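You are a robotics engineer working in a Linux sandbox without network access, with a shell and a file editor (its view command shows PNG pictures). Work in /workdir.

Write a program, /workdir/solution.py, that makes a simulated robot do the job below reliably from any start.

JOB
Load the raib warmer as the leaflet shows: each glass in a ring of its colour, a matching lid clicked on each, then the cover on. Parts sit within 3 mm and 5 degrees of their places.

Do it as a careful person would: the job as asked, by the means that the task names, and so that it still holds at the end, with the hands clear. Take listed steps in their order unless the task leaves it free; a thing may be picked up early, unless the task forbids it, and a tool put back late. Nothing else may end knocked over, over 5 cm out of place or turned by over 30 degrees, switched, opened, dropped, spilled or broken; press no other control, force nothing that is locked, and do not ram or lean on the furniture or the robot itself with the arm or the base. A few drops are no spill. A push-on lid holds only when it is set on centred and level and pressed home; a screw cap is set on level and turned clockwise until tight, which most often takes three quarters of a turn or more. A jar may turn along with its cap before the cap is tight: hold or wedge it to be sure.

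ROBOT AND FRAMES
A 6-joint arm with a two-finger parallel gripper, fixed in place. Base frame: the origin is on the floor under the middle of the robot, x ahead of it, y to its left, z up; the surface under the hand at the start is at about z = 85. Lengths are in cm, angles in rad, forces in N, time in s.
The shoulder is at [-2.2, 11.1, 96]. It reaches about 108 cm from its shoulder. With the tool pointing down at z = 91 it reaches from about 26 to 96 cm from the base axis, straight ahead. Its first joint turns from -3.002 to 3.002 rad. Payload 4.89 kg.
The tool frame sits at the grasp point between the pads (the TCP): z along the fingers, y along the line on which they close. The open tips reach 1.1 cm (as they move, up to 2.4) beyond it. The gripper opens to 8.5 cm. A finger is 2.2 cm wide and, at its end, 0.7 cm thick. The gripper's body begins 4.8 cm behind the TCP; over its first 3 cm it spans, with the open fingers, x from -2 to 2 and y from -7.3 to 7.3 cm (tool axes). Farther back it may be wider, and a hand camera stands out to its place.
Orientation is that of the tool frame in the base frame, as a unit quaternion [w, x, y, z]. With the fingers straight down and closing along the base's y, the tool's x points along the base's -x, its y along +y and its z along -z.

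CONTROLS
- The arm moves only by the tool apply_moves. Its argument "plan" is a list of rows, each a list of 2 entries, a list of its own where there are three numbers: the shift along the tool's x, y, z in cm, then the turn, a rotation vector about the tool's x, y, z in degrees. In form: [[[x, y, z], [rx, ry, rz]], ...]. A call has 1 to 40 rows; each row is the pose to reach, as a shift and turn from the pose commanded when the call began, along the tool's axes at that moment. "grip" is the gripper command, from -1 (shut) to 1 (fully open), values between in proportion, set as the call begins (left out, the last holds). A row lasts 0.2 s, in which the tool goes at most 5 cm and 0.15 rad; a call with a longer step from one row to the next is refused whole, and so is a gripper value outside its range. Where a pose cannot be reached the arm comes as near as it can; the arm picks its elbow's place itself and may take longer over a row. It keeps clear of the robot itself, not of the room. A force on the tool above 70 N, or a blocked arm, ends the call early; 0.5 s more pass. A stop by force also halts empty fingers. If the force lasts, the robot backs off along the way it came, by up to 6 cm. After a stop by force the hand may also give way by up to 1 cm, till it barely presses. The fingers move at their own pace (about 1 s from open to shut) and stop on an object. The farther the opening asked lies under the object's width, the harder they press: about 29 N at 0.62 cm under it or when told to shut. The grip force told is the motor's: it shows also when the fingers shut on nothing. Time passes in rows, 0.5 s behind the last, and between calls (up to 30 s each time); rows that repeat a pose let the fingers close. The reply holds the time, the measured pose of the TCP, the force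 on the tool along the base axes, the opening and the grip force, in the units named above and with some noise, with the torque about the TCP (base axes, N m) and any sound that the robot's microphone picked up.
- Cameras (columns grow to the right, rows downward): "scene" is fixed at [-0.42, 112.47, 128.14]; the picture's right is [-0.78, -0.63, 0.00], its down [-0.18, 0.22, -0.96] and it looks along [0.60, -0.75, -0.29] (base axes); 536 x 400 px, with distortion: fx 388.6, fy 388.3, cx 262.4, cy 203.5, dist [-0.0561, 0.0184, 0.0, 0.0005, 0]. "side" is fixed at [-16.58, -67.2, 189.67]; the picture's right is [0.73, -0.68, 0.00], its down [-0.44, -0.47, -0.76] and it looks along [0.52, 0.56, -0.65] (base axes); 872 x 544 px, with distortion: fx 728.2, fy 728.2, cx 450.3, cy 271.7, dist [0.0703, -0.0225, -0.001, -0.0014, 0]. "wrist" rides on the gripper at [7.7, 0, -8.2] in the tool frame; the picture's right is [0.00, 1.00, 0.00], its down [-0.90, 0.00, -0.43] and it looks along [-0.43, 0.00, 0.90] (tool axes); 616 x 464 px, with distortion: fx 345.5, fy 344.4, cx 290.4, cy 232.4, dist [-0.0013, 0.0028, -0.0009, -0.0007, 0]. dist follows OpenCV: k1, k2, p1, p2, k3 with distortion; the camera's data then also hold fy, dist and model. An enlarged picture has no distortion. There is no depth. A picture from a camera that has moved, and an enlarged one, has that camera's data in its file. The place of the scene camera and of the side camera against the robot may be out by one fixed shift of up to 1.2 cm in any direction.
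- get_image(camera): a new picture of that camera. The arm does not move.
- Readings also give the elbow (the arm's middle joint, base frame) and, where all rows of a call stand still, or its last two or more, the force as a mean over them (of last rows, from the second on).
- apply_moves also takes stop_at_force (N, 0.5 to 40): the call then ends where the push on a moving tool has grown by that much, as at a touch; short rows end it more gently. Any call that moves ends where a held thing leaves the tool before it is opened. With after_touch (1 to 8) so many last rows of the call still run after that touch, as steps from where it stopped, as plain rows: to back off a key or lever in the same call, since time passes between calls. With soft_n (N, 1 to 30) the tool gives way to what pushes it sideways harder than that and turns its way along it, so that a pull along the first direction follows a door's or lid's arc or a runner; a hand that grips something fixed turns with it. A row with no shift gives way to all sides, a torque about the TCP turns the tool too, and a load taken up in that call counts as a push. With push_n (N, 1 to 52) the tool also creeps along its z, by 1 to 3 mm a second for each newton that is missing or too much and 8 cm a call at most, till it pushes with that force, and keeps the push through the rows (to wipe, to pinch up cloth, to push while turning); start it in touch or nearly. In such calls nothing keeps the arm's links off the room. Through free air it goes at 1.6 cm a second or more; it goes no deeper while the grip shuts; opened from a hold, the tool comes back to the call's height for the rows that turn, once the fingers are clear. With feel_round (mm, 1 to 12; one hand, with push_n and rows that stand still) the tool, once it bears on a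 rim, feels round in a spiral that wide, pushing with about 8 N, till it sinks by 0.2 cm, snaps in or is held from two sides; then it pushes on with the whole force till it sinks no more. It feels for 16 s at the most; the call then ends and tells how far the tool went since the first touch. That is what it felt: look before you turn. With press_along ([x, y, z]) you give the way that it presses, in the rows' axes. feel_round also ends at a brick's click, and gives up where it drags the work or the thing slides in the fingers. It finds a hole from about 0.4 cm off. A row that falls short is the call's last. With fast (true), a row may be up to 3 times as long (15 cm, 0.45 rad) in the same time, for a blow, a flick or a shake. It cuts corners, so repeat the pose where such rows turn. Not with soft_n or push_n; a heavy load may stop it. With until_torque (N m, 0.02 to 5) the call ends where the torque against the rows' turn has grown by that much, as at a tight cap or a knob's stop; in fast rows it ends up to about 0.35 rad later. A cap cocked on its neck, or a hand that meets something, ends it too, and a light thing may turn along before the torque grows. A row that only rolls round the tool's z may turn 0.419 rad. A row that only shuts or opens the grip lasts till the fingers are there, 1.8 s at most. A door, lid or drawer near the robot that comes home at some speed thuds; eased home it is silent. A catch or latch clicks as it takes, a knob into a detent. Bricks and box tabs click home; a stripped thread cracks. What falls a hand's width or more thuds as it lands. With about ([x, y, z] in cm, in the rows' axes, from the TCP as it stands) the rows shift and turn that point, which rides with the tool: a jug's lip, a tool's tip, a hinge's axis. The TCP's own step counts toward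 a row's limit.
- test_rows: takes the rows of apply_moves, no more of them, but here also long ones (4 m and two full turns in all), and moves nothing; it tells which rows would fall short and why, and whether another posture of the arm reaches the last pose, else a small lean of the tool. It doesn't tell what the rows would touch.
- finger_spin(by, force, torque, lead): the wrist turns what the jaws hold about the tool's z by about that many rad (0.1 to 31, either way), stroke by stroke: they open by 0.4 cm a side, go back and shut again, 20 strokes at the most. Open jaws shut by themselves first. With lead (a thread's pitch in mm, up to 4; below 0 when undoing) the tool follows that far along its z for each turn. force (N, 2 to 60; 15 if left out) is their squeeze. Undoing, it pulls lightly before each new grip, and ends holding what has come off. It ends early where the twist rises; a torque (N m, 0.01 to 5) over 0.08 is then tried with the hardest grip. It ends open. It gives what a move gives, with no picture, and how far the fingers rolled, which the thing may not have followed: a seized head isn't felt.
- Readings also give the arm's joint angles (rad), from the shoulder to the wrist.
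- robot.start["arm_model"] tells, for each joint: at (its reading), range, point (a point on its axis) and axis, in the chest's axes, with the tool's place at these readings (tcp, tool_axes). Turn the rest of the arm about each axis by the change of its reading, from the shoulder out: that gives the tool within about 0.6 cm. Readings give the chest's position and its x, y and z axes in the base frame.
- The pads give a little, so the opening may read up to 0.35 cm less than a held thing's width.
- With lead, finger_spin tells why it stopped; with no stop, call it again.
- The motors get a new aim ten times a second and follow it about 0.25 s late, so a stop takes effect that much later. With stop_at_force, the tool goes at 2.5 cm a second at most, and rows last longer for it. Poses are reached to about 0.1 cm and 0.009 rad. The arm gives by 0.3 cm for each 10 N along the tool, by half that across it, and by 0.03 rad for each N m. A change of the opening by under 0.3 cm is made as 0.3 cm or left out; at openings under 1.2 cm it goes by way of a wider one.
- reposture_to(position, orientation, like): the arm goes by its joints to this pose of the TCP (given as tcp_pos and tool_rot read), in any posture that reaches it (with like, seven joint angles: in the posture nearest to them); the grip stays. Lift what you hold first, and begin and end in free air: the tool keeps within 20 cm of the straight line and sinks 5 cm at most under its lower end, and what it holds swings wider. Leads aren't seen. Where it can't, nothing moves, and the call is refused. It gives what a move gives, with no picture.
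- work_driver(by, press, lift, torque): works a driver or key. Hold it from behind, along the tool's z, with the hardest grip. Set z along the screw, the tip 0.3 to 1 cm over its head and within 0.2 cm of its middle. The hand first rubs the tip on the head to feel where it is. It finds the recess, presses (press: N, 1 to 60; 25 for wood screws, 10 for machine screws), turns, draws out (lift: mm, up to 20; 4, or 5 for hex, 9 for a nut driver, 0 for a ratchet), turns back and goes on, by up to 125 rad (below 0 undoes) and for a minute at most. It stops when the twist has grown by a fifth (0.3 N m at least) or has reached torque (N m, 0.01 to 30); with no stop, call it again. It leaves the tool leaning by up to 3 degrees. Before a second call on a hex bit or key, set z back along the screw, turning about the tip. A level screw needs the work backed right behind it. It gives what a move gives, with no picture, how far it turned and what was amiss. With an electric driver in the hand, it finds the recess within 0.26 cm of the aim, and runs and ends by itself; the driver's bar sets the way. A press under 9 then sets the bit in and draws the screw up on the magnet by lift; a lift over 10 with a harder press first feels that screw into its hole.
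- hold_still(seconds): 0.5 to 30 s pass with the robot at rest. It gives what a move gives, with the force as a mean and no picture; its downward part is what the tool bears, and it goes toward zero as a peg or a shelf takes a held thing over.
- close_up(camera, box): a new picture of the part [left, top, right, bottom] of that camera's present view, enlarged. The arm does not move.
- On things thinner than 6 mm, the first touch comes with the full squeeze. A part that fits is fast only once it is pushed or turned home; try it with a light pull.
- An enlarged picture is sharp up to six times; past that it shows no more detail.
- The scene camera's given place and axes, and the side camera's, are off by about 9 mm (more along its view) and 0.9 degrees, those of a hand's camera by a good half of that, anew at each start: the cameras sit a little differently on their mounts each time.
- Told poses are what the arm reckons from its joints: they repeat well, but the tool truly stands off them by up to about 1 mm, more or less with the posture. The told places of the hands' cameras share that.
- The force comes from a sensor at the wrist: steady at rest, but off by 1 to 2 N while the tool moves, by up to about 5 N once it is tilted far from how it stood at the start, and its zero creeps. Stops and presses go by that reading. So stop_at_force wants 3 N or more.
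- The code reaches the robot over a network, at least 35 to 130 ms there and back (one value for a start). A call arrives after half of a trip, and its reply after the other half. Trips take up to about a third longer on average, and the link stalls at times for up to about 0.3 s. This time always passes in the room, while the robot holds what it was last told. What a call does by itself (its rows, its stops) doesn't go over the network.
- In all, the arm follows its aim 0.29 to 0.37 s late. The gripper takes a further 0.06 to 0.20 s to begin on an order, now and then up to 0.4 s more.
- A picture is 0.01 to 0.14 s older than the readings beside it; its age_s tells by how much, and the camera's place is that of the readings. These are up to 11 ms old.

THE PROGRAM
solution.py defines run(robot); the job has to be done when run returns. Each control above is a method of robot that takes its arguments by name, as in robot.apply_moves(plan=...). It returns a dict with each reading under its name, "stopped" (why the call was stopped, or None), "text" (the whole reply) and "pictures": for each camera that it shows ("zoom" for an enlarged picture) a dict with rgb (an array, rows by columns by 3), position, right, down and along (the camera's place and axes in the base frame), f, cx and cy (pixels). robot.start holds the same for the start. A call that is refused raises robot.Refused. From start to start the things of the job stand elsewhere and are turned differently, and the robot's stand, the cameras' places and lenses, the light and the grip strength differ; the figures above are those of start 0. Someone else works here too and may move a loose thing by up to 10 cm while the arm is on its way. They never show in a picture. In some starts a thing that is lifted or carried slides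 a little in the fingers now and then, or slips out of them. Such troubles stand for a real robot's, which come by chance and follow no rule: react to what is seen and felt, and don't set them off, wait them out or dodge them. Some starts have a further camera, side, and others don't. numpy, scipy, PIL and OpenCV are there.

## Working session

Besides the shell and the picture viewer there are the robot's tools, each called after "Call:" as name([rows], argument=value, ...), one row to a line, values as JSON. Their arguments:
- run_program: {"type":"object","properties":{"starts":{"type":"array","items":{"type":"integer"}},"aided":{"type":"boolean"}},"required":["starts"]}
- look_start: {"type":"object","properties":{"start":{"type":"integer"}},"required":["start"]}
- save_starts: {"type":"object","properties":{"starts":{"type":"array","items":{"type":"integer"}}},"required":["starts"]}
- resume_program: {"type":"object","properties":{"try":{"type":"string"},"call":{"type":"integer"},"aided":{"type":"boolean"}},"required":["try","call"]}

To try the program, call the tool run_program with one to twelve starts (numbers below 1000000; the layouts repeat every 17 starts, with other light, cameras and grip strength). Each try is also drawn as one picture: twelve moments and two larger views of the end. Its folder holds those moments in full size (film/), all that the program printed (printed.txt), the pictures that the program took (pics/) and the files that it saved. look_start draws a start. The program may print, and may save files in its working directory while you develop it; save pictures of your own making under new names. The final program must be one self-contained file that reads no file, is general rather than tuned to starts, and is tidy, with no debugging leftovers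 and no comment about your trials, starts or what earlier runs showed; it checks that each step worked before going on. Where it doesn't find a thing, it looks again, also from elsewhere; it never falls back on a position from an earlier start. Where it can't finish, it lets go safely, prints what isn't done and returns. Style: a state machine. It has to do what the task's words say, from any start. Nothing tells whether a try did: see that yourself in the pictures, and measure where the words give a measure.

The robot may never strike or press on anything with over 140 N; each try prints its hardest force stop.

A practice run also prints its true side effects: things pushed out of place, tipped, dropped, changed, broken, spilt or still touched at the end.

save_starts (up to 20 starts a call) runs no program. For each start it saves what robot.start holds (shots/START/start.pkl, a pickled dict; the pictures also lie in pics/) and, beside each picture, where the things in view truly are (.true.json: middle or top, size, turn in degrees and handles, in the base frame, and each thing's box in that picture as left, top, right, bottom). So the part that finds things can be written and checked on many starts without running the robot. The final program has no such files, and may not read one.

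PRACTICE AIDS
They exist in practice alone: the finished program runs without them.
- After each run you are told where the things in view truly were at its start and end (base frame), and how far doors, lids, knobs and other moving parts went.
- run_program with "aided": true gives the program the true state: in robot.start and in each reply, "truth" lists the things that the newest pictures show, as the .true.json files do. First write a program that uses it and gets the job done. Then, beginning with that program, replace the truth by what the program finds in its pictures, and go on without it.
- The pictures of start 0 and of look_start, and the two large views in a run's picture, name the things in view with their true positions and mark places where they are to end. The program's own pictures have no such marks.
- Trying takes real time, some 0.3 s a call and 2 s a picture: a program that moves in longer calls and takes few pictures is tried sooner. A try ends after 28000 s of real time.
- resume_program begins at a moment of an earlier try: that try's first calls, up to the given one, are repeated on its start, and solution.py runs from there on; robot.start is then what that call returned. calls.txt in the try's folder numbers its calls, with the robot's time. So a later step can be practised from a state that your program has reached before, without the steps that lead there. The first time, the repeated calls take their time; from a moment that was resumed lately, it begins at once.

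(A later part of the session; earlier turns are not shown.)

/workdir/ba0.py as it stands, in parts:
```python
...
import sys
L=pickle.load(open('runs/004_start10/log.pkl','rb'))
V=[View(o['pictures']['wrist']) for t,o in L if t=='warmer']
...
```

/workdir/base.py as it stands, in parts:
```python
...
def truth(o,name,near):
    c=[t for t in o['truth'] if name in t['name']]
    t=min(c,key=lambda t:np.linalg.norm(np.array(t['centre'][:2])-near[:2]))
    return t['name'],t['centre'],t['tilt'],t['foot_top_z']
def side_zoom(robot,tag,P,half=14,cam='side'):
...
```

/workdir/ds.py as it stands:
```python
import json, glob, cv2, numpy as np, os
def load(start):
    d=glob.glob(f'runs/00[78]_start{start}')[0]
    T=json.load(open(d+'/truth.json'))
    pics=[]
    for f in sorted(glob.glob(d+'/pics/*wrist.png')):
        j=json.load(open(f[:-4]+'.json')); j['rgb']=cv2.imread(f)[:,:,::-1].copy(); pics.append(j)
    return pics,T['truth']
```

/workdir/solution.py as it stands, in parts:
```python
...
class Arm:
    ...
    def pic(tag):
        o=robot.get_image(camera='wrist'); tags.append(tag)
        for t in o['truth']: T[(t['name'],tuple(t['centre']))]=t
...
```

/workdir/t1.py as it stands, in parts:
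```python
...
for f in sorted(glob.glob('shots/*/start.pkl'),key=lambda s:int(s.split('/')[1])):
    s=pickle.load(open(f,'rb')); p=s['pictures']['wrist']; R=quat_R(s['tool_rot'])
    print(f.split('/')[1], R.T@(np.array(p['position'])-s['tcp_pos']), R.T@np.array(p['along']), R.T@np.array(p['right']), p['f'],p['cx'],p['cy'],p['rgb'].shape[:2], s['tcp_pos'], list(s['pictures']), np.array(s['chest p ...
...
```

View /workdir/pics/b.png

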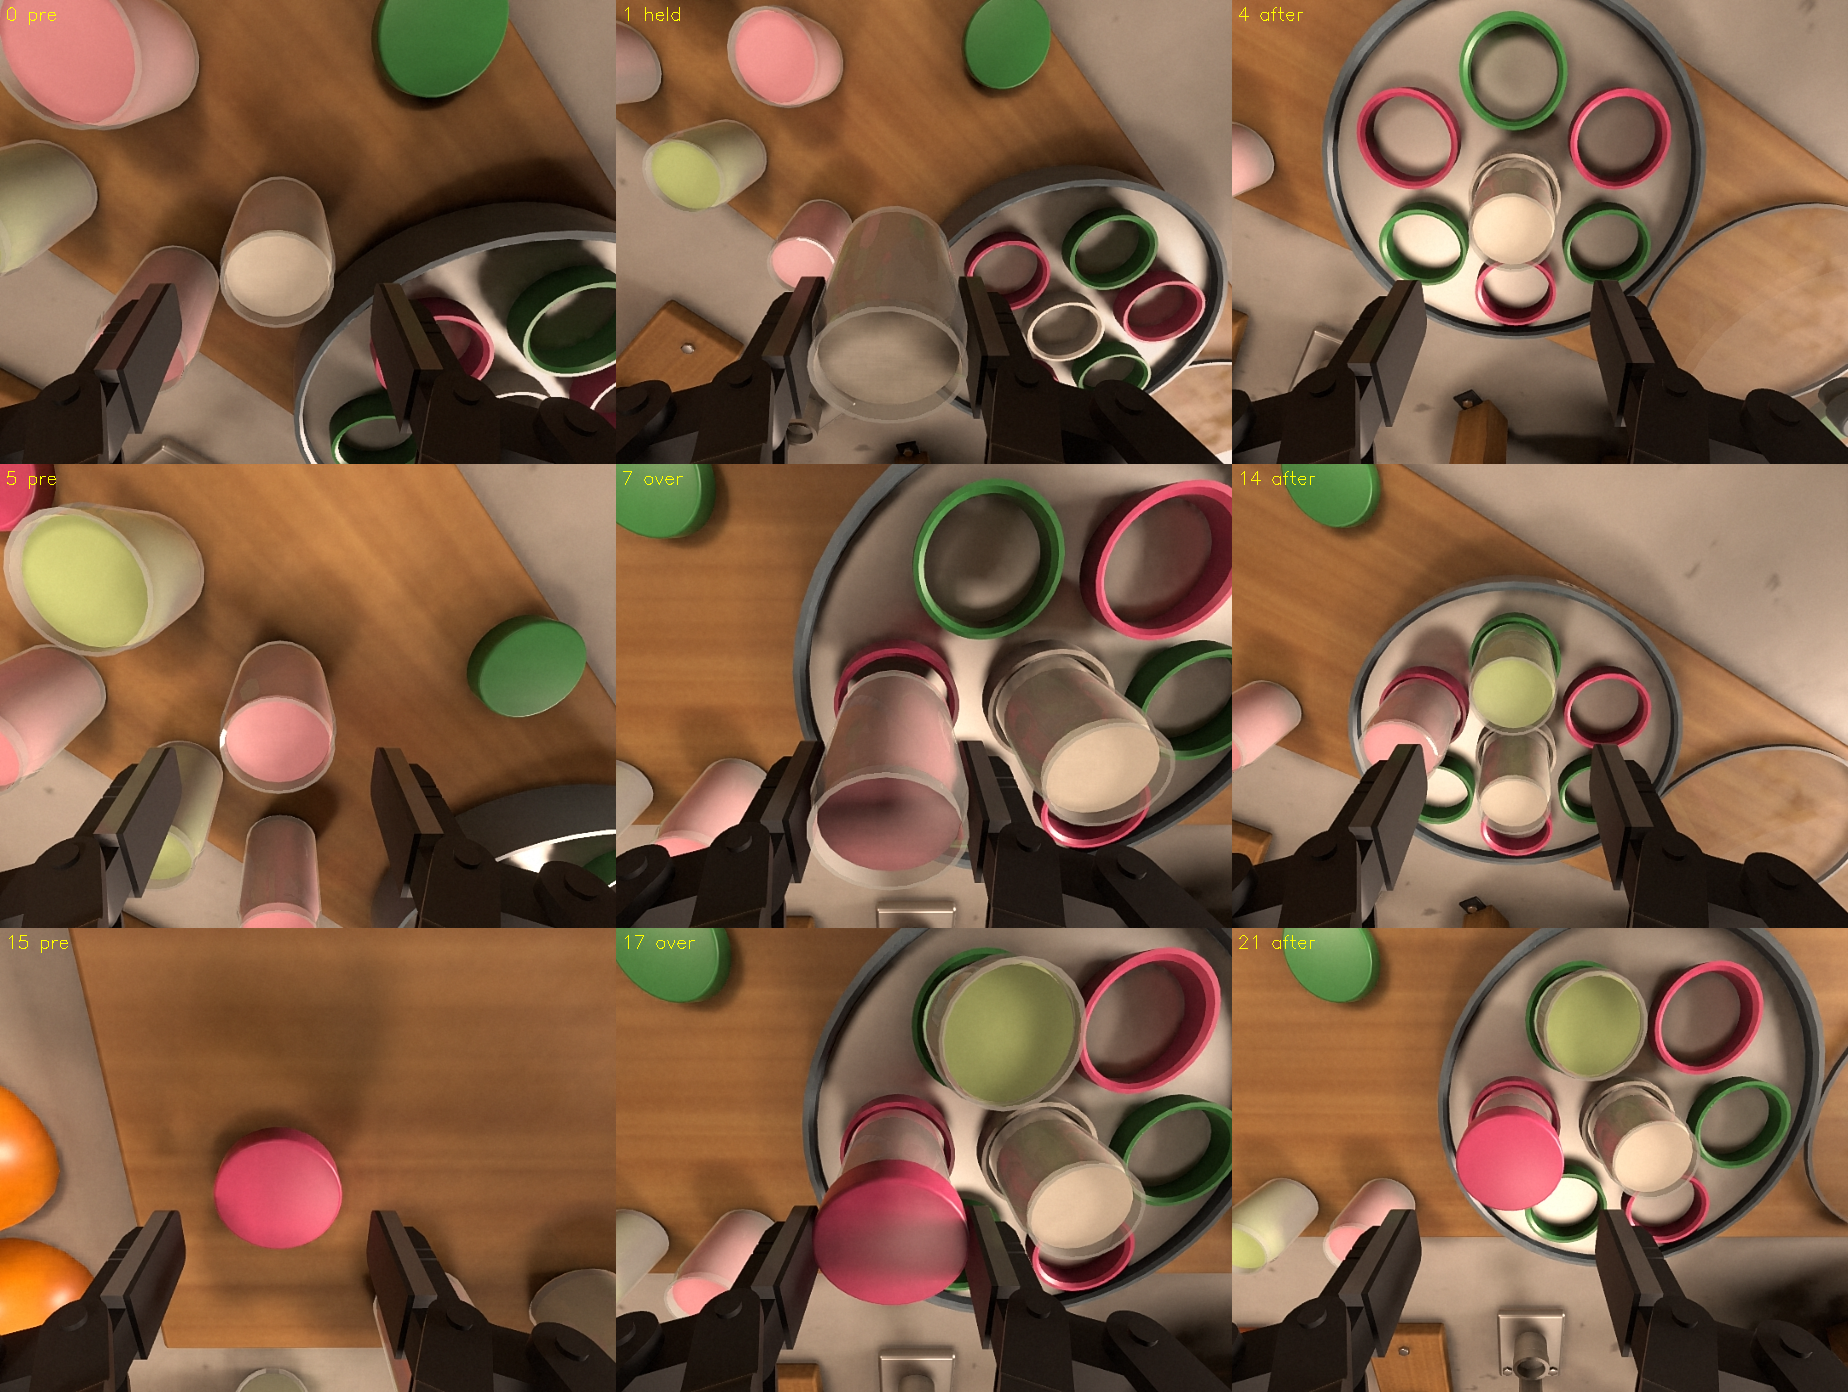

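View /workdir/pics/a.png

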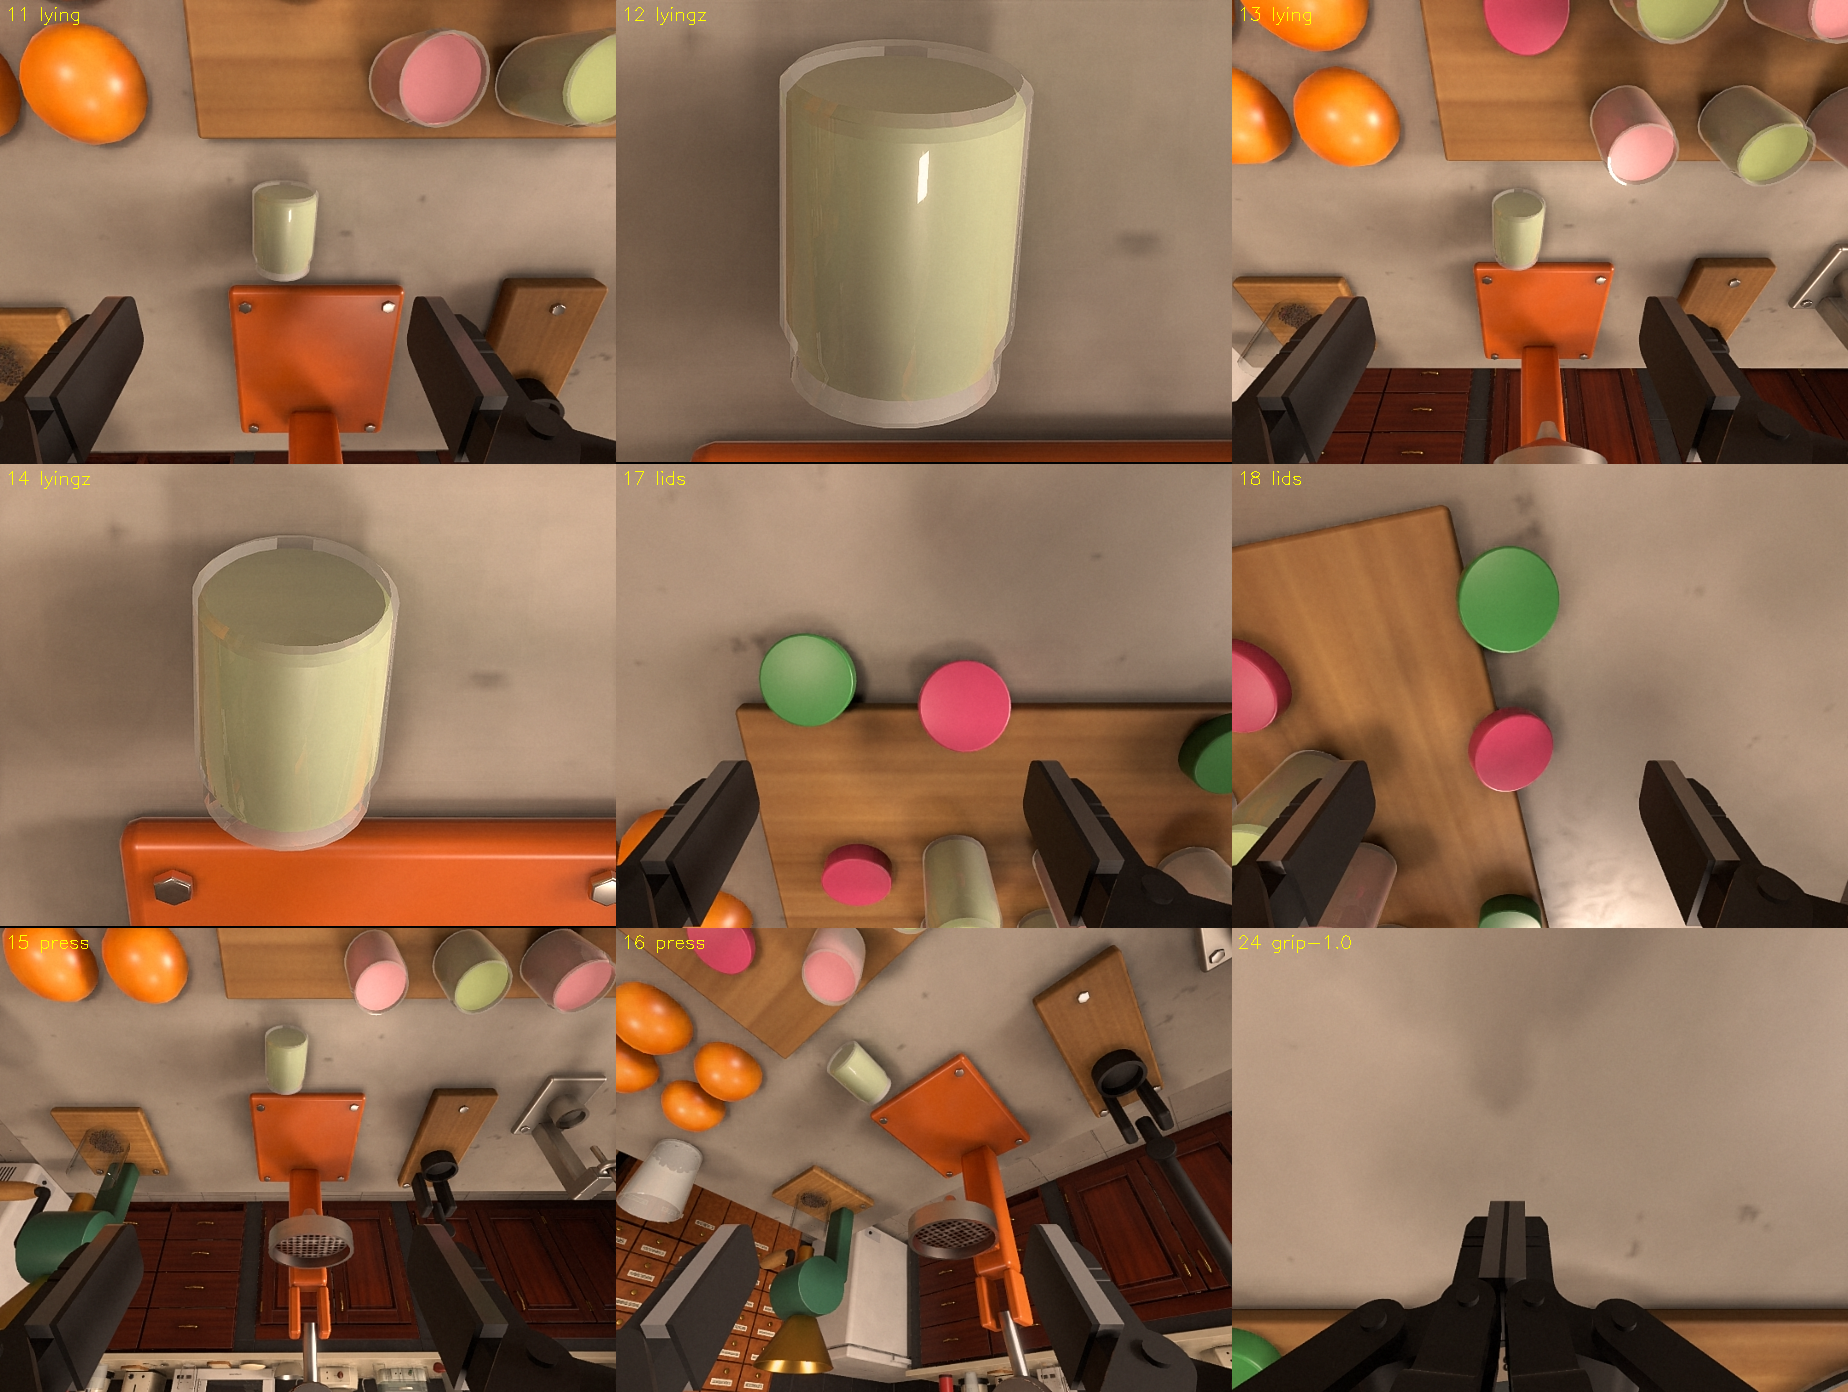

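```bash
cd /workdir && python3 -c "
import numpy as np; print(np.load('x004.npy').round(3))" && mkdir -p src && cat > src/a_geometry.py <<'EOF'
import numpy as np
import cv2
from scipy.optimize import least_squares
from scipy.spatial.transform import Rotation

UP = np.array([0.0, 0.0, 1.0])
DOWN = np.diag([-1.0, 1.0, -1.0])


def unit(v):
    return v / max(np.linalg.norm(v), 1e-9)


def turn(vector):
    """The rotation matrix of a rotation vector (rad)."""
    return cv2.Rodrigues(np.asarray(vector, float))[0]


def heading(angle):
    return np.array([np.cos(angle), np.sin(angle), 0.0])


def angle_between(a, b):
    return float(np.arccos(np.clip(unit(a) @ unit(b), -1, 1)))


def flat_distance(a, b):
    return float(np.hypot(a[0] - b[0], a[1] - b[1]))


def frame_along(axis):
    """A right-handed frame whose third column is the axis."""
    x = unit(np.cross([0.0, 1.0, 0.0] if abs(axis[1]) < 0.9 else [1.0, 0.0, 0.0], axis))
    return np.column_stack([x, np.cross(axis, x), axis])


def circle(radius, height, count=48):
    angles = np.arange(count) * 2 * np.pi / count
    return np.column_stack([radius * np.cos(angles), radius * np.sin(angles), np.full(count, float(height))])
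EOF
cat > t2.py <<'EOF'
exec(open('src/a_geometry.py').read())
from ds import load
import time,pickle
class View:
    def __init__(s, pic, mount=np.zeros(6)):
        s.rgb=pic['rgb']; s.told=np.array(pic['position'],float)
        u,_,vt=np.linalg.svd(np.array([pic['right'],pic['down'],pic['along']],float).T); s.told_axes=u@vt
        s.f=np.array([pic['f'],pic.get('fy',pic['f'])]); s.c=np.array([pic['cx'],pic['cy']]); s.dist=np.array(pic.get('dist',np.zeros(5)),float)
        s.log=np.log(cv2.GaussianBlur(s.rgb.astype(np.float32),(0,0),0.7)+8)
        s.mount(mount)
    def mount(s,m):
        s.pos=s.told+s.told_axes@m[:3]; s.R=s.told_axes@turn(m[3:])
    def project(s,P):
        q=(P-s.pos)@s.R; z=np.maximum(q[...,2],1e-3); x,y=q[...,0]/z,q[...,1]/z
        k1,k2,p1,p2,k3=s.dist; r2=np.minimum(x*x+y*y,3); k=1+r2*(k1+r2*(k2+r2*k3))
        return np.stack([x*k+2*p1*x*y+p2*(r2+2*x*x),y*k+p1*(r2+2*y*y)+2*p2*x*y],-1)*s.f+s.c
    def onplane(s,uv,z):
        K=np.array([[s.f[0],0,s.c[0]],[0,s.f[1],s.c[1]],[0,0,1]])
        n=cv2.undistortPoints(np.array(uv,float).reshape(-1,1,2),K,s.dist).reshape(-1,2)
        d=np.c_[n,np.ones(len(n))]@s.R.T
        return s.pos+d*((z-s.pos[2])/d[:,2:3])
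def sample(im,uv,border=np.nan):
    uv=uv.astype(np.float32)
    return cv2.remap(im,uv[...,0],uv[...,1],cv2.INTER_LINEAR,borderMode=cv2.BORDER_CONSTANT,borderValue=(border,)*4)
PITCH=6.95
def find_warmer(v,z=90.8,cell=0.3):
    H,W=v.rgb.shape[:2]
    mid=v.onplane([[W/2,H/2]],z)[0]; g=np.arange(-45,45,cell)
    X,Y=np.meshgrid(mid[0]+g,mid[1]+g); uv=v.project(np.dstack([X,Y,np.full_like(X,z)]))
    l=v.log-np.median(v.log,axis=(0,1))*0
    r,gr,b=l[...,0],l[...,1],l[...,2]
    pink=np.clip((np.minimum(r-gr-0.3,(b-gr+0.05)*4))/0.3,0,1); green=np.clip((np.minimum(gr-r,gr-b)-0.05)/0.2,0,1)
    k=np.arange(-12,13)*cell; rr=np.hypot(*np.meshgrid(k,k))
    ring=(np.abs(rr-2.55)<0.4).astype(np.float32); hole=(rr<1.0).astype(np.float32); ker=ring/ring.sum()-0.7*hole/hole.sum()
    maps=[np.clip(cv2.filter2D(sample(m,uv,0),-1,ker),0,0.5) for m in (green,pink)]
    best=(0,)
    for phi in np.radians(np.arange(0,120,4)):
        tot=0
        for i in range(6):
            d=PITCH*heading(phi+i*np.pi/3)/cell
            tot=tot+np.roll(maps[i%2],(-int(round(d[1])),-int(round(d[0]))),(0,1))
        j=np.unravel_index(tot.argmax(),tot.shape)
        if tot[j]>best[0]: best=(tot[j]/3*3,X[j],Y[j],phi)
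    return best
if __name__=='__main__':
  for s in range(100,117):
    p,T=load(s); W=[t for t in T if t['name']=='raib warmer'][0]
    out=[];t0=time.time()
    for x in p:
        b=find_warmer(View(x))
        out.append('%.1f/%.1f'%(b[0],flat_distance(b[1:3],W['centre'])) if b[0]>0 else '-')
    print(s,' '.join(out),round(time.time()-t0,1))
EOF
python3 t2.py
```

```text
[ 4.5000e-01  1.6900e-01  7.5200e-01 -3.0000e-03  3.0000e-03  4.0000e-03
  6.9166e+01  2.1619e+01  9.0736e+01  1.5680e+00  6.9280e+00  2.7930e+00
  1.3290e+00]
100 2.2/0.9 0.8/72.4 0.5/65.8 0.5/43.7 0.8/1.2 3.0/0.5 2.8/0.6 3.0/0.3 0.8/12.4 0.5/31.8 3.0/0.5 3.0/0.2 3.0/0.5 0.4
101 3.0/0.5 0.5/56.7 0.0/102.3 0.4/5.6 3.0/0.3 3.0/0.3 3.0/0.4 1.5/0.4 0.6/37.8 0.5/48.0 3.0/0.2 3.0/0.7 3.0/0.2 0.4
102 2.9/0.3 0.7/68.2 0.5/60.9 0.4/46.5 2.0/0.8 3.0/0.6 3.0/0.5 2.8/0.7 0.5/28.4 0.5/43.2 3.0/0.3 3.0/0.1 3.0/0.3 0.4
103 2.1/1.1 0.9/76.9 0.6/70.0 0.5/40.9 0.5/38.5 2.4/0.3 3.0/0.2 3.0/0.5 2.2/1.0 0.6/38.7 3.0/0.1 3.0/0.6 3.0/0.4 0.4
104 0.7/38.5 0.5/68.1 0.3/61.7 0.4/45.6 2.3/0.5 2.7/0.4 2.6/0.4 1.7/0.4 0.7/40.4 0.5/40.7 3.0/0.7 3.0/0.6 3.0/0.6 0.4
105 2.6/1.0 0.6/67.1 0.4/66.9 0.2/52.3 1.8/0.5 1.1/0.1 1.6/0.8 1.6/1.8 0.6/33.3 0.2/46.4 2.8/0.6 2.1/0.4 3.0/0.4 0.5
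106 2.2/1.1 0.4/61.2 0.3/44.4 0.5/45.9 2.2/0.7 2.5/1.1 3.0/1.0 0.7/28.8 0.5/38.2 0.3/90.0 3.0/0.6 2.6/0.8 3.0/0.7 0.5
107 1.0/13.8 0.3/52.0 0.6/1.6 3.0/1.0 2.9/0.9 3.0/1.2 0.7/13.6 0.8/34.6 0.4/62.2 0.5/70.6 2.7/0.7 2.9/0.8 2.9/0.7 0.4
108 2.0/0.3 0.6/62.2 0.4/54.3 0.5/6.5 2.8/1.1 2.7/0.8 3.0/0.3 0.7/31.1 0.7/48.4 0.4/88.8 3.0/0.7 3.0/0.8 3.0/0.9 0.4
109 2.0/1.2 0.6/65.3 0.3/58.5 0.6/40.1 2.2/0.9 3.0/0.8 3.0/0.8 2.5/1.1 0.6/41.0 0.6/40.4 3.0/0.6 3.0/1.2 3.0/0.8 0.5
110 3.0/1.0 0.8/65.2 0.4/58.0 0.5/37.8 2.0/1.5 3.0/1.0 3.0/0.8 2.8/0.7 0.7/27.2 0.6/33.7 3.0/0.8 3.0/1.4 3.0/0.4 0.4
111 2.8/0.9 0.4/53.4 0.2/36.9 1.9/0.9 2.5/0.1 2.9/0.4 3.0/1.1 0.7/36.5 0.7/38.2 0.4/54.5 2.7/0.5 2.6/0.6 2.8/0.3 0.4
112 0.7/14.5 0.4/64.1 0.3/56.2 0.3/40.1 2.8/0.9 2.4/0.8 2.9/0.7 1.1/1.1 0.6/37.7 0.4/51.0 3.0/0.7 2.7/0.7 3.0/0.6 0.4
113 0.8/12.4 0.6/64.5 0.5/55.5 0.7/1.6 2.8/1.4 2.9/0.4 3.0/0.6 0.7/28.9 0.8/41.5 0.4/88.5 2.9/0.6 3.0/0.6 3.0/0.2 0.4
114 2.7/0.8 0.6/63.5 0.2/56.2 0.3/42.1 3.0/1.0 2.8/0.3 3.0/0.1 1.7/0.8 0.7/39.1 0.4/45.2 2.9/0.7 2.9/0.7 3.0/0.4 0.4
115 2.8/3.7 0.8/67.0 0.6/54.7 0.3/36.8 2.3/2.4 2.8/1.6 2.3/1.4 0.7/26.6 0.7/33.4 0.4/89.0 2.5/0.7 2.8/1.2 2.7/0.9 0.5
116 2.1/2.2 0.5/70.2 0.4/57.5 0.8/47.6 1.6/0.8 2.2/0.8 2.4/0.8 2.5/1.2 0.6/32.6 0.5/49.1 3.0/0.5 2.9/0.9 3.0/0.5 0.4
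```

```bash
cd /workdir && cat > t3.py <<'EOF'
from t2 import *
np.set_printoptions(precision=2,suppress=True,linewidth=200)
def outline(eye,r,h0,h1,step=0.35,crease=False):
    """points and tangents in the object's frame"""
    rho=np.hypot(eye[0],eye[1]); al=np.arctan2(eye[1],eye[0]); half=np.arccos(min(1,r/max(rho,1e-6)))
    n=int(2*np.pi*r/step); th=(np.arange(n)+.5)*2*np.pi/n-np.pi; near=np.abs(th)<half
    P=[];T=[]
    for h,open_ in ((h1,eye[2]>h1),(h0,eye[2]<h0)):
        t=al+(th[~near] if open_ else th[near])
        P.append(np.c_[r*np.cos(t),r*np.sin(t),np.full(len(t),h)]); T.append(np.c_[-np.sin(t),np.cos(t),0*t])
    if half>0:
        hs=np.arange(h0+step/2,h1,step)
        for t in (al-half,al+half):
            P.append(np.c_[np.full(len(hs),r*np.cos(t)),np.full(len(hs),r*np.sin(t)),hs]); T.append(np.tile(UP,(len(hs),1)))
    return np.vstack(P),np.vstack(T)
def edge_search(m,p,nrm,reach):
    t=np.arange(-reach-1,reach+1.01,0.5)
    prof=sample(m,p[:,None]+t[None,:,None]*nrm[:,None])
    g=np.nan_to_num(prof[:,:-4]-prof[:,4:],nan=-9); tt=t[2:-2]
    k=np.clip(g.argmax(1),1,g.shape[1]-2); i=np.arange(len(p)); a,b,c=g[i,k-1],g[i,k],g[i,k+1]
    return tt[k]+0.5*np.clip(0.5*(a-c)/np.minimum(a-2*b+c,-1e-6),-1,1),b
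def calibrate(V,finds,extra=False):
    def centres(x): return np.array([[x[6],x[7],x[8]]+x[10]*heading(x[9]+k*np.pi/3) for k in range(6)])
    b=finds[-1]; x=np.r_[np.zeros(6),b[1],b[2],90.8,b[3],6.95,2.8,1.4]; x0=x.copy()
    sig=np.r_[[1.]*3,[.02]*3,99,99,1.0,9,[.2 if extra else 1e-4]*3]
    tg=[]
    for v,f in zip(V,finds):
        ph=x[9]+(f[3]-x[9]+np.pi/3)%(2*np.pi/3)-np.pi/3
        tg.append(v.project(centres(np.r_[np.zeros(6),f[1],f[2],90.8,ph,6.95])))
    def res0(y):
        r=[]
        for v,t in zip(V,tg):
            v.mount(y[:6]); r.append((v.project(centres(y))-t).ravel()/3)
        return np.r_[np.concatenate(r),(y-x0)/sig]
    x=least_squares(res0,x,loss='soft_l1').x
    for reach in (8,6,4,3,2,2):
        obs=[]
        for v in V:
            v.mount(x[:6]); m=v.log[...,0]-v.log[...,1]; o=[]
            for k,c in enumerate(centres(x)):
                P,T=outline(v.pos-c,x[11],-x[12],0); p=v.project(P+c); t=v.project(P+c+0.01*T)-p
                n=np.c_[t[:,1],-t[:,0]]; n/=np.linalg.norm(n,axis=1)[:,None]; n*=np.sign(np.sum(n*(p-p.mean(0)),1))[:,None]
                d,s=edge_search(m*(1 if k%2 else -1),p,n,reach); ok=s>0.12
                o.append((np.full(ok.sum(),k),P[ok]/[x[11],x[11],x[12]],n[ok],(p+d[:,None]*n)[ok]))
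            obs.append([np.concatenate(z) for z in zip(*o)])
        def res(y):
            r=[];C=centres(y)
            for v,(k,P,n,t) in zip(V,obs):
                v.mount(y[:6]); r.append(np.sum((v.project(P*[y[11],y[11],y[12]]+C[k])-t)*n,1))
            return np.concatenate(r)
        sc=max(.4,reach/6)
        def tot(y):
            r=res(y); return np.r_[np.sign(r)*np.sqrt(np.log1p((r/sc)**2))*0.3,(y-x0)/sig]
        x=least_squares(tot,x,x_scale=np.minimum(sig,1)).x
    r=res(x)
    return x,np.median(np.abs(r)),len(r)
if __name__=='__main__':
  CAL={}
  for s in range(100,117):
    p,T=load(s); W=[t for t in T if t['name']=='raib warmer'][0]; t0=time.time()
    V=[View(x) for x in p]; F=[find_warmer(v) for v in V]; i=[k for k in range(len(V)) if F[k][0]>2.05]
    x,m,n=calibrate([V[k] for k in i],[F[k] for k in i],True); CAL[s]=x
    print(s,x[:3],np.degrees(x[3:6]),'err',x[6:9]-[*W['centre'][:2],90.8],round((np.degrees(x[9])-W['yaw']-180+60)%120-60,1),x[10:],round(m,2),n,round(time.time()-t0,1))
  pickle.dump(CAL,open('cal.pkl','wb'))
EOF
python3 t3.py
```

```text
100 [-0.35 -0.59  0.17] [-0.33 -0.06  0.38] err [ 0.06  0.08 -0.27] -0.0 [6.88 2.73 1.17] 0.37 2121 1.1
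101 [-0.1  -0.17  0.83] [-0.35 -0.24  0.36] err [ 0.05  0.07 -0.19] -0.0 [6.89 2.76 1.2 ] 0.34 2294 1.1
102 [-0.13 -0.19 -0.12] [ 0.2  -0.16 -0.38] err [ 0.12  0.09 -0.14] -0.0 [6.9  2.75 1.26] 0.34 2222 1.0
103 [-0.58 -0.06  0.98] [0.13 0.52 1.02] err [-0.09 -0.09 -0.18] -0.4 [6.91 2.75 1.19] 0.4 2214 1.4
104 [-0.14 -0.1   0.82] [-0.56 -0.02 -0.02] err [ 0.11  0.08 -0.16] -0.5 [6.9  2.74 1.15] 0.39 1768 1.0
105 [ 0.21 -0.69 -0.35] [-0.15  0.21  0.47] err [ 0.1  -0.05 -0.54] 0.1 [6.9  2.75 1.22] 0.51 1256 1.2
106 [0.24 0.21 0.5 ] [-0.51 -0.6   0.32] err [ 0.03  0.08 -0.29] 0.0 [6.89 2.74 1.14] 0.41 2021 1.0
107 [-0.12  0.5  -0.63] [0.03 0.32 0.  ] err [ 0.1  -0.03 -0.33] -0.0 [6.9  2.76 1.22] 0.34 1943 1.0
108 [-0.33 -0.9  -0.14] [-0.26 -0.32  0.44] err [-0.07  0.03 -0.29] 0.0 [6.86 2.73 1.09] 0.46 1898 1.1
109 [ 0.28 -0.16  1.14] [-0.86 -0.49  0.2 ] err [-0.12  0.   -0.21] -0.1 [6.9  2.76 1.27] 0.32 2154 1.0
110 [0.12 0.07 1.32] [-0.08  0.66 -0.33] err [-0.27 -0.02 -0.18] 0.0 [6.88 2.74 1.2 ] 0.39 2207 1.0
111 [ 0.37 -0.1  -0.38] [-0.09 -0.15 -0.02] err [-0.07  0.02 -0.29] 0.1 [6.88 2.75 1.17] 0.37 2177 1.0
112 [ 0.28 -0.09  0.32] [-0.71 -0.17 -0.  ] err [-0.01  0.05 -0.38] 0.0 [6.9  2.75 1.11] 0.38 1864 1.0
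113 [-0.24 -0.17 -0.19] [-0.38 -0.24 -0.53] err [ 0.05  0.11 -0.37] 0.0 [6.89 2.75 1.19] 0.38 1938 1.0
114 [-0.65  0.57 -0.2 ] [0.58 0.33 0.24] err [ 0.15  0.08 -0.17] 0.2 [6.91 2.77 1.13] 0.33 2220 1.0
115 [ 0.09  0.22 -0.79] [-0.63 -0.64 -0.57] err [-0.06 -0.17 -0.25] -0.3 [6.88 2.75 1.24] 0.41 2161 1.1
116 [0.04 0.08 0.34] [-0.37  0.17  0.02] err [-0.14  0.03 -0.09] -0.0 [6.89 2.74 1.21] 0.43 1960 1.1
```

```bash
cd /workdir && cat > t4.py <<'EOF'
from t3 import *
L4=pickle.load(open('runs/004_start10/log.pkl','rb')); L5=pickle.load(open('runs/005_start10/log.pkl','rb'))
V=[View(o['pictures']['wrist']) for t,o in L4 if t=='warmer']; F=[find_warmer(v) for v in V]
i=[k for k in range(len(V)) if F[k][0]>2.05]
x,m,n=calibrate([V[k] for k in i],[F[k] for k in i],True); print(x,m); np.save('x10.npy',x)
def rh(items,rs,hs):
    M=np.zeros((3,len(hs),len(rs))); N=np.zeros_like(M)+1e-9
    for v,c in items:
        e=v.pos-c; al=np.arctan2(e[1],e[0])
        for part,th in enumerate((np.linspace(-.7,.7,12),np.pi+np.linspace(-.7,.7,12),np.r_[np.pi/2+np.linspace(-.4,.4,6),-np.pi/2+np.linspace(-.4,.4,6)])):
            t=al+th; Rr,Hh,Tt=np.meshgrid(rs,hs,t)
            P=np.stack([Rr*np.cos(Tt),Rr*np.sin(Tt),Hh],-1)+c; T=np.stack([-np.sin(Tt),np.cos(Tt),0*Tt],-1)
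            p=v.project(P); d=v.project(P+.01*T)-p; n=np.stack([d[...,1],-d[...,0]],-1); n/=np.linalg.norm(n,axis=-1,keepdims=True)
            sh=p.shape[:3]; p=p.reshape(-1,sh[2],2); n=n.reshape(p.shape)
            g=np.linalg.norm(sample(v.log,p+.7*n)-sample(v.log,p-.7*n),axis=-1).reshape(sh)
            g=np.minimum(g,.2); M[part]+=np.nansum(g,-1); N[part]+=np.isfinite(g).sum(-1)
    return M/N
def show(M,rs,hs,name):
    ims=[]
    for m in list(M)+[M.mean(0)]:
        im=cv2.applyColorMap(np.uint8(255*(m-m.min())/(m.max()-m.min())),cv2.COLORMAP_JET)[::-1]
        im=cv2.resize(im,(400,900),interpolation=cv2.INTER_NEAREST)
        for h in np.arange(np.ceil(hs[0]*2)/2,hs[-1],.5):
            y=int(900*(1-(h-hs[0]+(hs[1]-hs[0])/2)/(hs[-1]-hs[0]+hs[1]-hs[0]))); cv2.putText(im,'-%.1f'%h,(0,y+4),0,.4,(255,255,255))
        for r in np.arange(np.ceil(rs[0]*5)/5,rs[-1],.2):
            xx=int(400*(r-rs[0]+(rs[1]-rs[0])/2)/(rs[-1]-rs[0]+rs[1]-rs[0])); cv2.putText(im,'|%.1f'%r,(xx-2,895),0,.4,(255,255,255))
        ims.append(im)
    cv2.imwrite(name,np.hstack(ims))
if __name__=='__main__':
    items=[]
    for t,o in L4+L5:
        if 'wrist' not in o['pictures']: continue
        v=View(o['pictures']['wrist'],x[:6])
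        for th in o['truth']:
            if 'glass' in th['name'] and th['tilt']<2:
                c=np.array([*th['centre'][:2],th['foot_top_z'][0]])+np.r_[x[6:8]-[69.2,21.5],0]*0
                if np.linalg.norm(v.pos-c)<30: items.append((v,c))
    print(len(items)); rs=np.arange(1.6,2.7,.025); hs=np.arange(-.5,7,.05)
    show(rh(items,rs,hs),rs,hs,'pics/a.png')
EOF
python3 t4.py
```

```text
[ 0.44  0.17  0.75 -0.    0.    0.   69.16 21.62 90.73  1.57  6.93  2.79  1.3 ] 0.37784818628978833
100
```

View /workdir/pics/a.png

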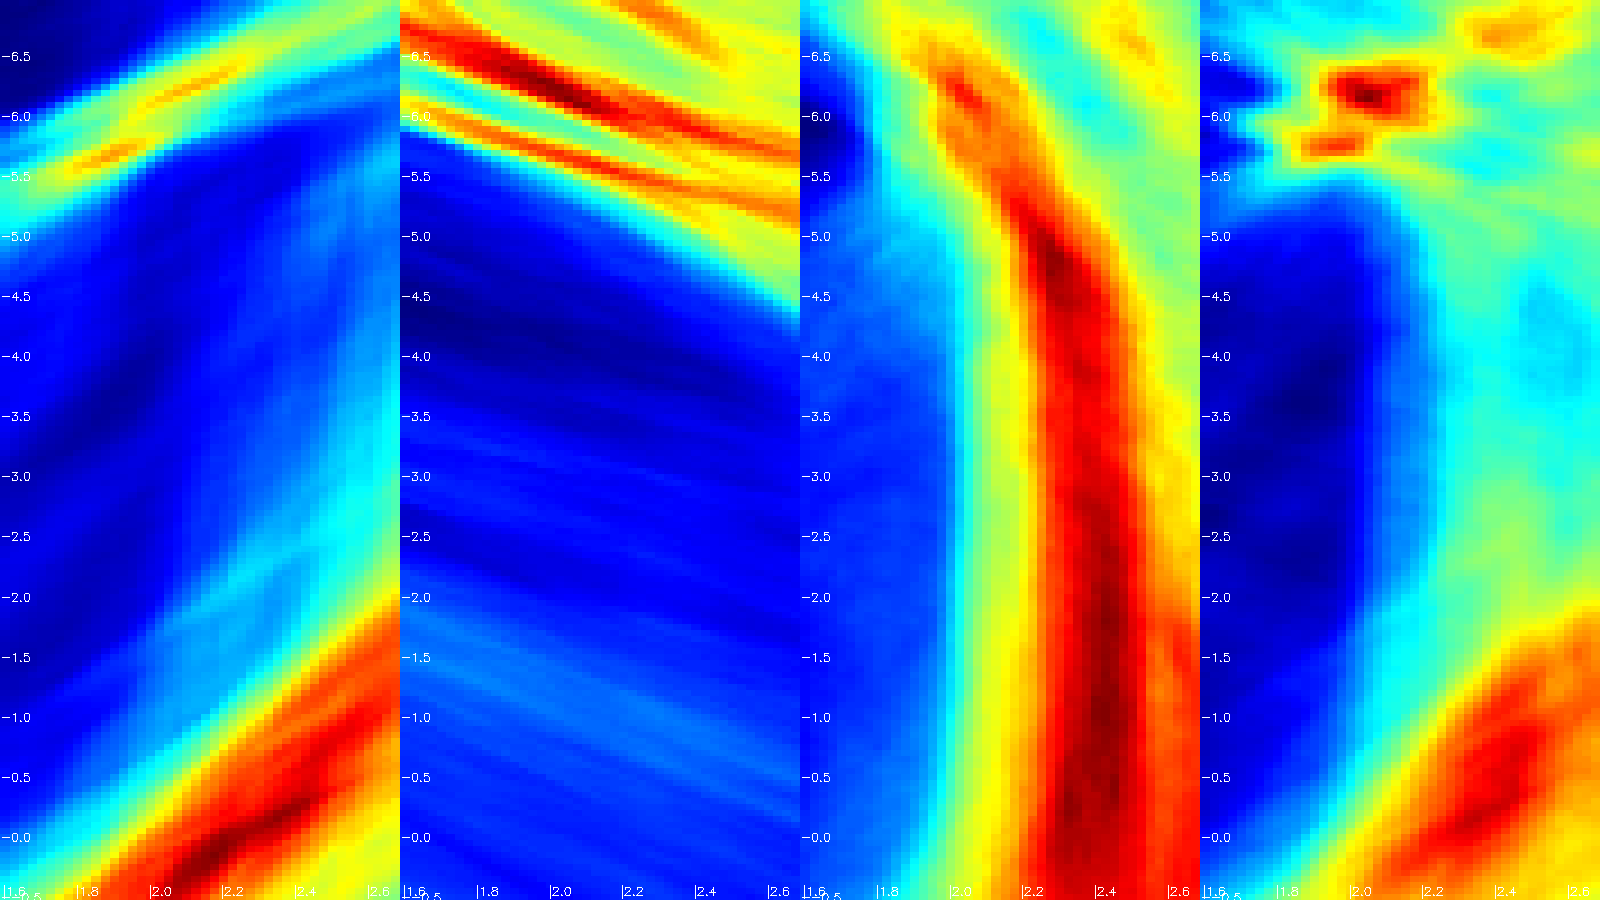

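```bash
cd /workdir && cat > t5.py <<'EOF'
from t4 import *
def crop(v,c,circles,S=4,half=75):
    p=v.project(c+[0,0,3.5]); x0,y0=int(p[0]-half),int(p[1]-half)
    M=np.float32([[S,0,-x0*S+(S-1)/2*0],[0,S,-y0*S]]); im=cv2.warpAffine(v.rgb[:,:,::-1].copy(),M,(2*half*S,2*half*S),flags=cv2.INTER_CUBIC)
    for (r,h),col in zip(circles,[(255,0,0),(0,0,255),(0,160,0),(255,255,0)]):
        for q in v.project(circle(r,h,40)+c): cv2.circle(im,tuple(np.round((q-[x0,y0])*S).astype(int)),1,col,-1)
    return im
ims=[]
for k,name,near in ((5,'pink raib',(69.2,-4)),(0,'white raib',(70.5,5.4)),(17,'green raib',(63.2,18)),(17,'white raib',(69.2,21.5)),(10,'green raib',(69.1,-12)),(4,'white raib',(69.2,21.5))):
    o=L5[k][1]; v=View(o['pictures']['wrist'],x[:6]); th=min([t for t in o['truth'] if name in t['name']],key=lambda t:flat_distance(t['centre'],near))
    ims.append(crop(v,np.array([*th['centre'][:2],th['foot_top_z'][0]]),[(2.1,6.2),(1.95,5.75),(2.3,0),(2.3,5.0)]))
cv2.imwrite('pics/a.png',np.vstack([np.hstack(ims[:3]),np.hstack(ims[3:])]))
EOF
python3 t5.py
```

```text
[ 0.44  0.17  0.75 -0.    0.    0.   69.16 21.62 90.73  1.57  6.93  2.79  1.3 ] 0.37784818628978833
```

View /workdir/pics/a.png

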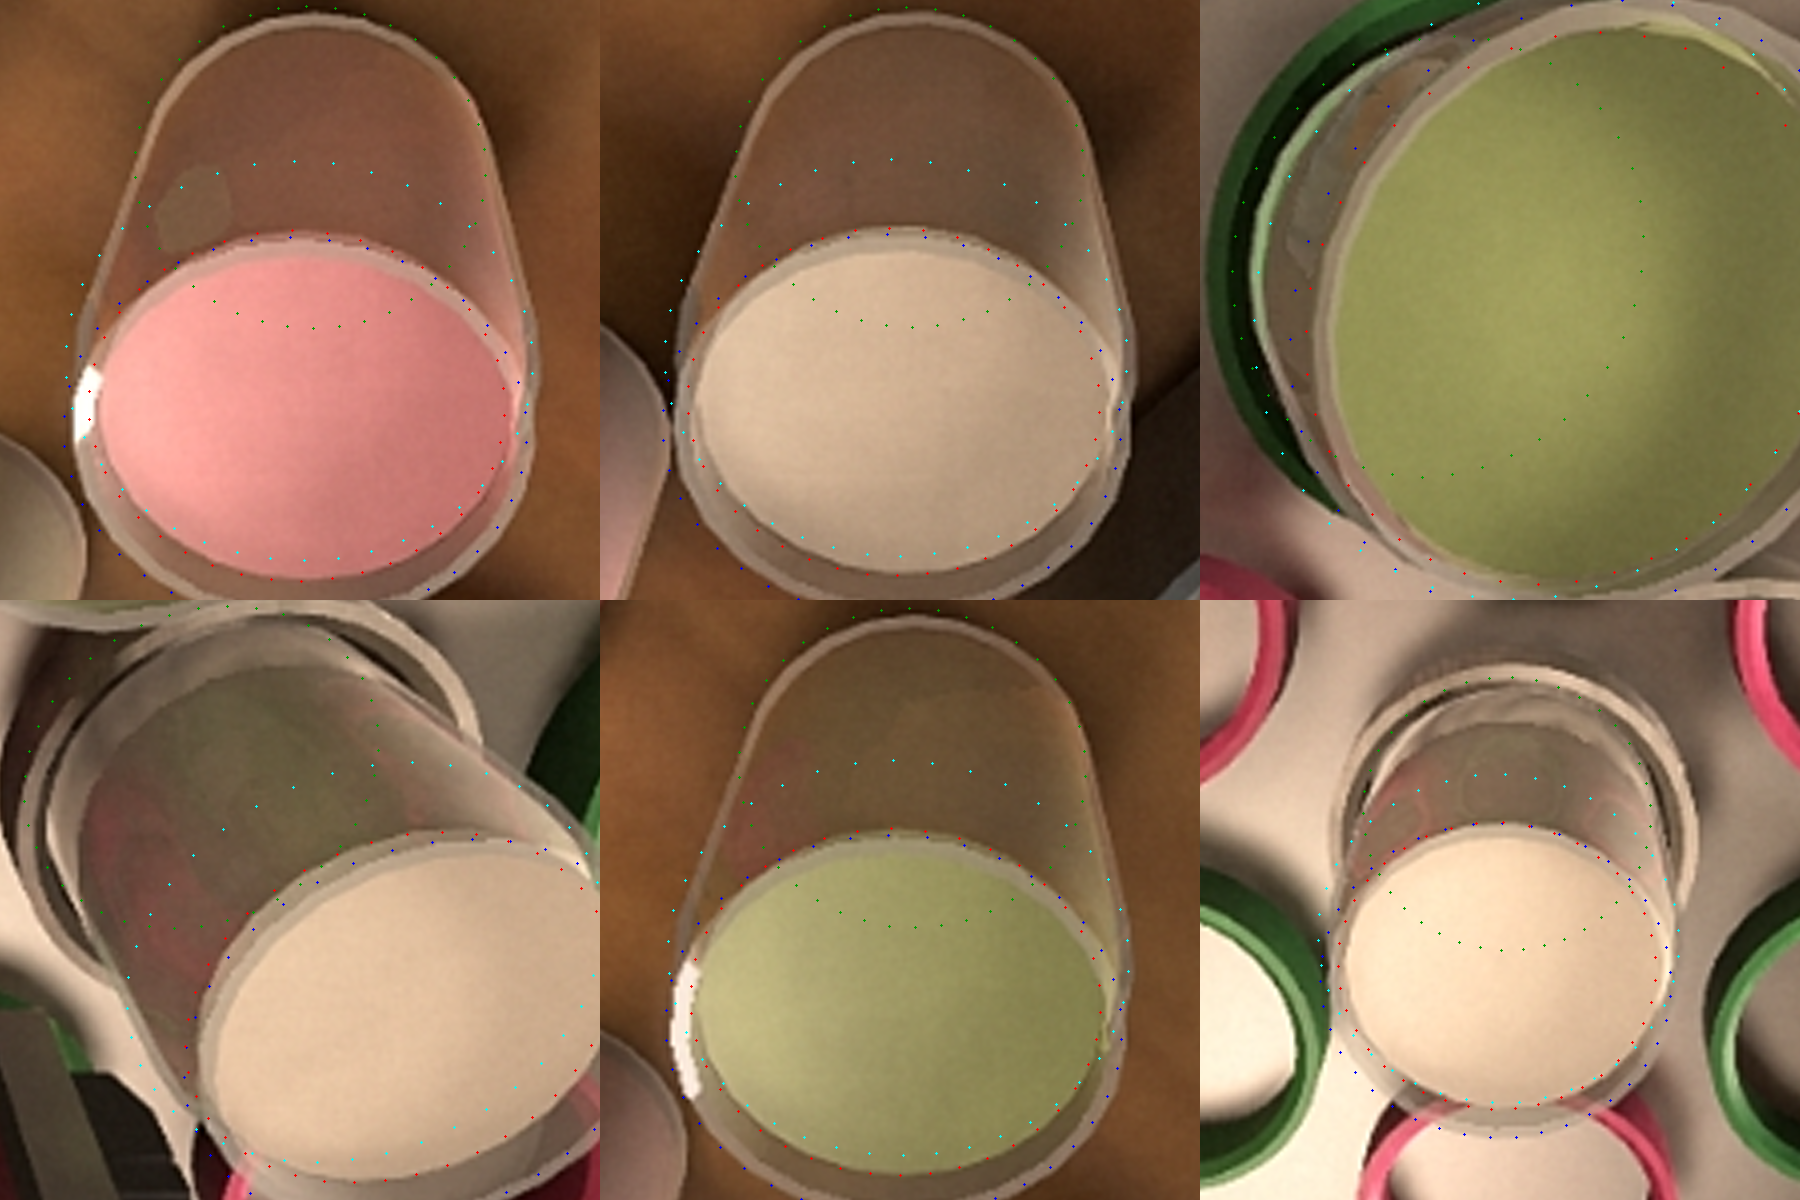

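```bash
cd /workdir && cat > t6.py <<'EOF'
from t3 import *
import matplotlib; matplotlib.use('Agg'); import matplotlib.pyplot as plt
CAL=pickle.load(open('cal.pkl','rb')); D={}
def feat(l): return np.array([l[0]-l[1],l[2]-l[1],l[1]])
for s in range(100,117):
    p,T=load(s); V=[View(x,CAL[s][:6]) for x in p]; W=[t for t in T if t['name']=='raib warmer'][0]; C=[t for t in T if 'cover' in t['name']][0]
    w=np.array(W['centre']); al=unit(np.r_[np.array(C['centre'][:2])-w[:2],0]); ac=np.cross(al,UP)
    S={}
    def add(name,P):
        for v in V:
            uv=v.project(np.array(P)[None]); u,vv=uv[0]
            if 10<u<606 and 10<vv<290 and np.linalg.norm(v.pos-P)<65:
                S.setdefault(name,[]).append(feat(np.median(v.log[int(vv)-2:int(vv)+3,int(u)-2:int(u)+3],axis=(0,1))))
    for t in T:
        if ('glass' in t['name'] and t['tilt']<5) or 'lid' in t['name']: add(t['name'],np.r_[t['centre'][:2],t['foot_top_z'][1]-(.5 if 'glass' in t['name'] else .3)])
        elif 'glass' in t['name']: add('lying '+t['name'],t['centre'])
        elif 'cover' in t['name']: add('knob',np.r_[t['centre'][:2],96.3])
    for k in (-20,-10,0,10,20): add('counter',np.r_[(w+al*k-ac*24)[:2],85])
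    for k in (-13,13): add('board',np.r_[(w+al*k-ac*7)[:2],86.2])
    ref=np.median(S['counter'],0); print(s,ref,np.median(S['board'],0)-ref,np.std(S['counter'],0))
    for k in S: D.setdefault(k,[]).extend(np.array(S[k])-ref)
fig,ax=plt.subplots(1,2,figsize=(20,10))
for k,v in D.items():
    v=np.array(v); m='x' if 'lid' in k else '^' if 'lying' in k else '.'
    ax[0].plot(v[:,0],v[:,1],m,label=k,ms=5); ax[1].plot(v[:,0],v[:,2],m,ms=5)
ax[0].legend(); ax[0].grid(); ax[1].grid(); plt.tight_layout(); plt.savefig('pics/a.png',dpi=90)
EOF
python3 t6.py
```

```text
Traceback (most recent call last):
  File "/workdir/t6.py", line 2, in <module>
    import matplotlib; matplotlib.use('Agg'); import matplotlib.pyplot as plt
    ^^^^^^^^^^^^^^^^^
ModuleNotFoundError: No module named 'matplotlib'
```

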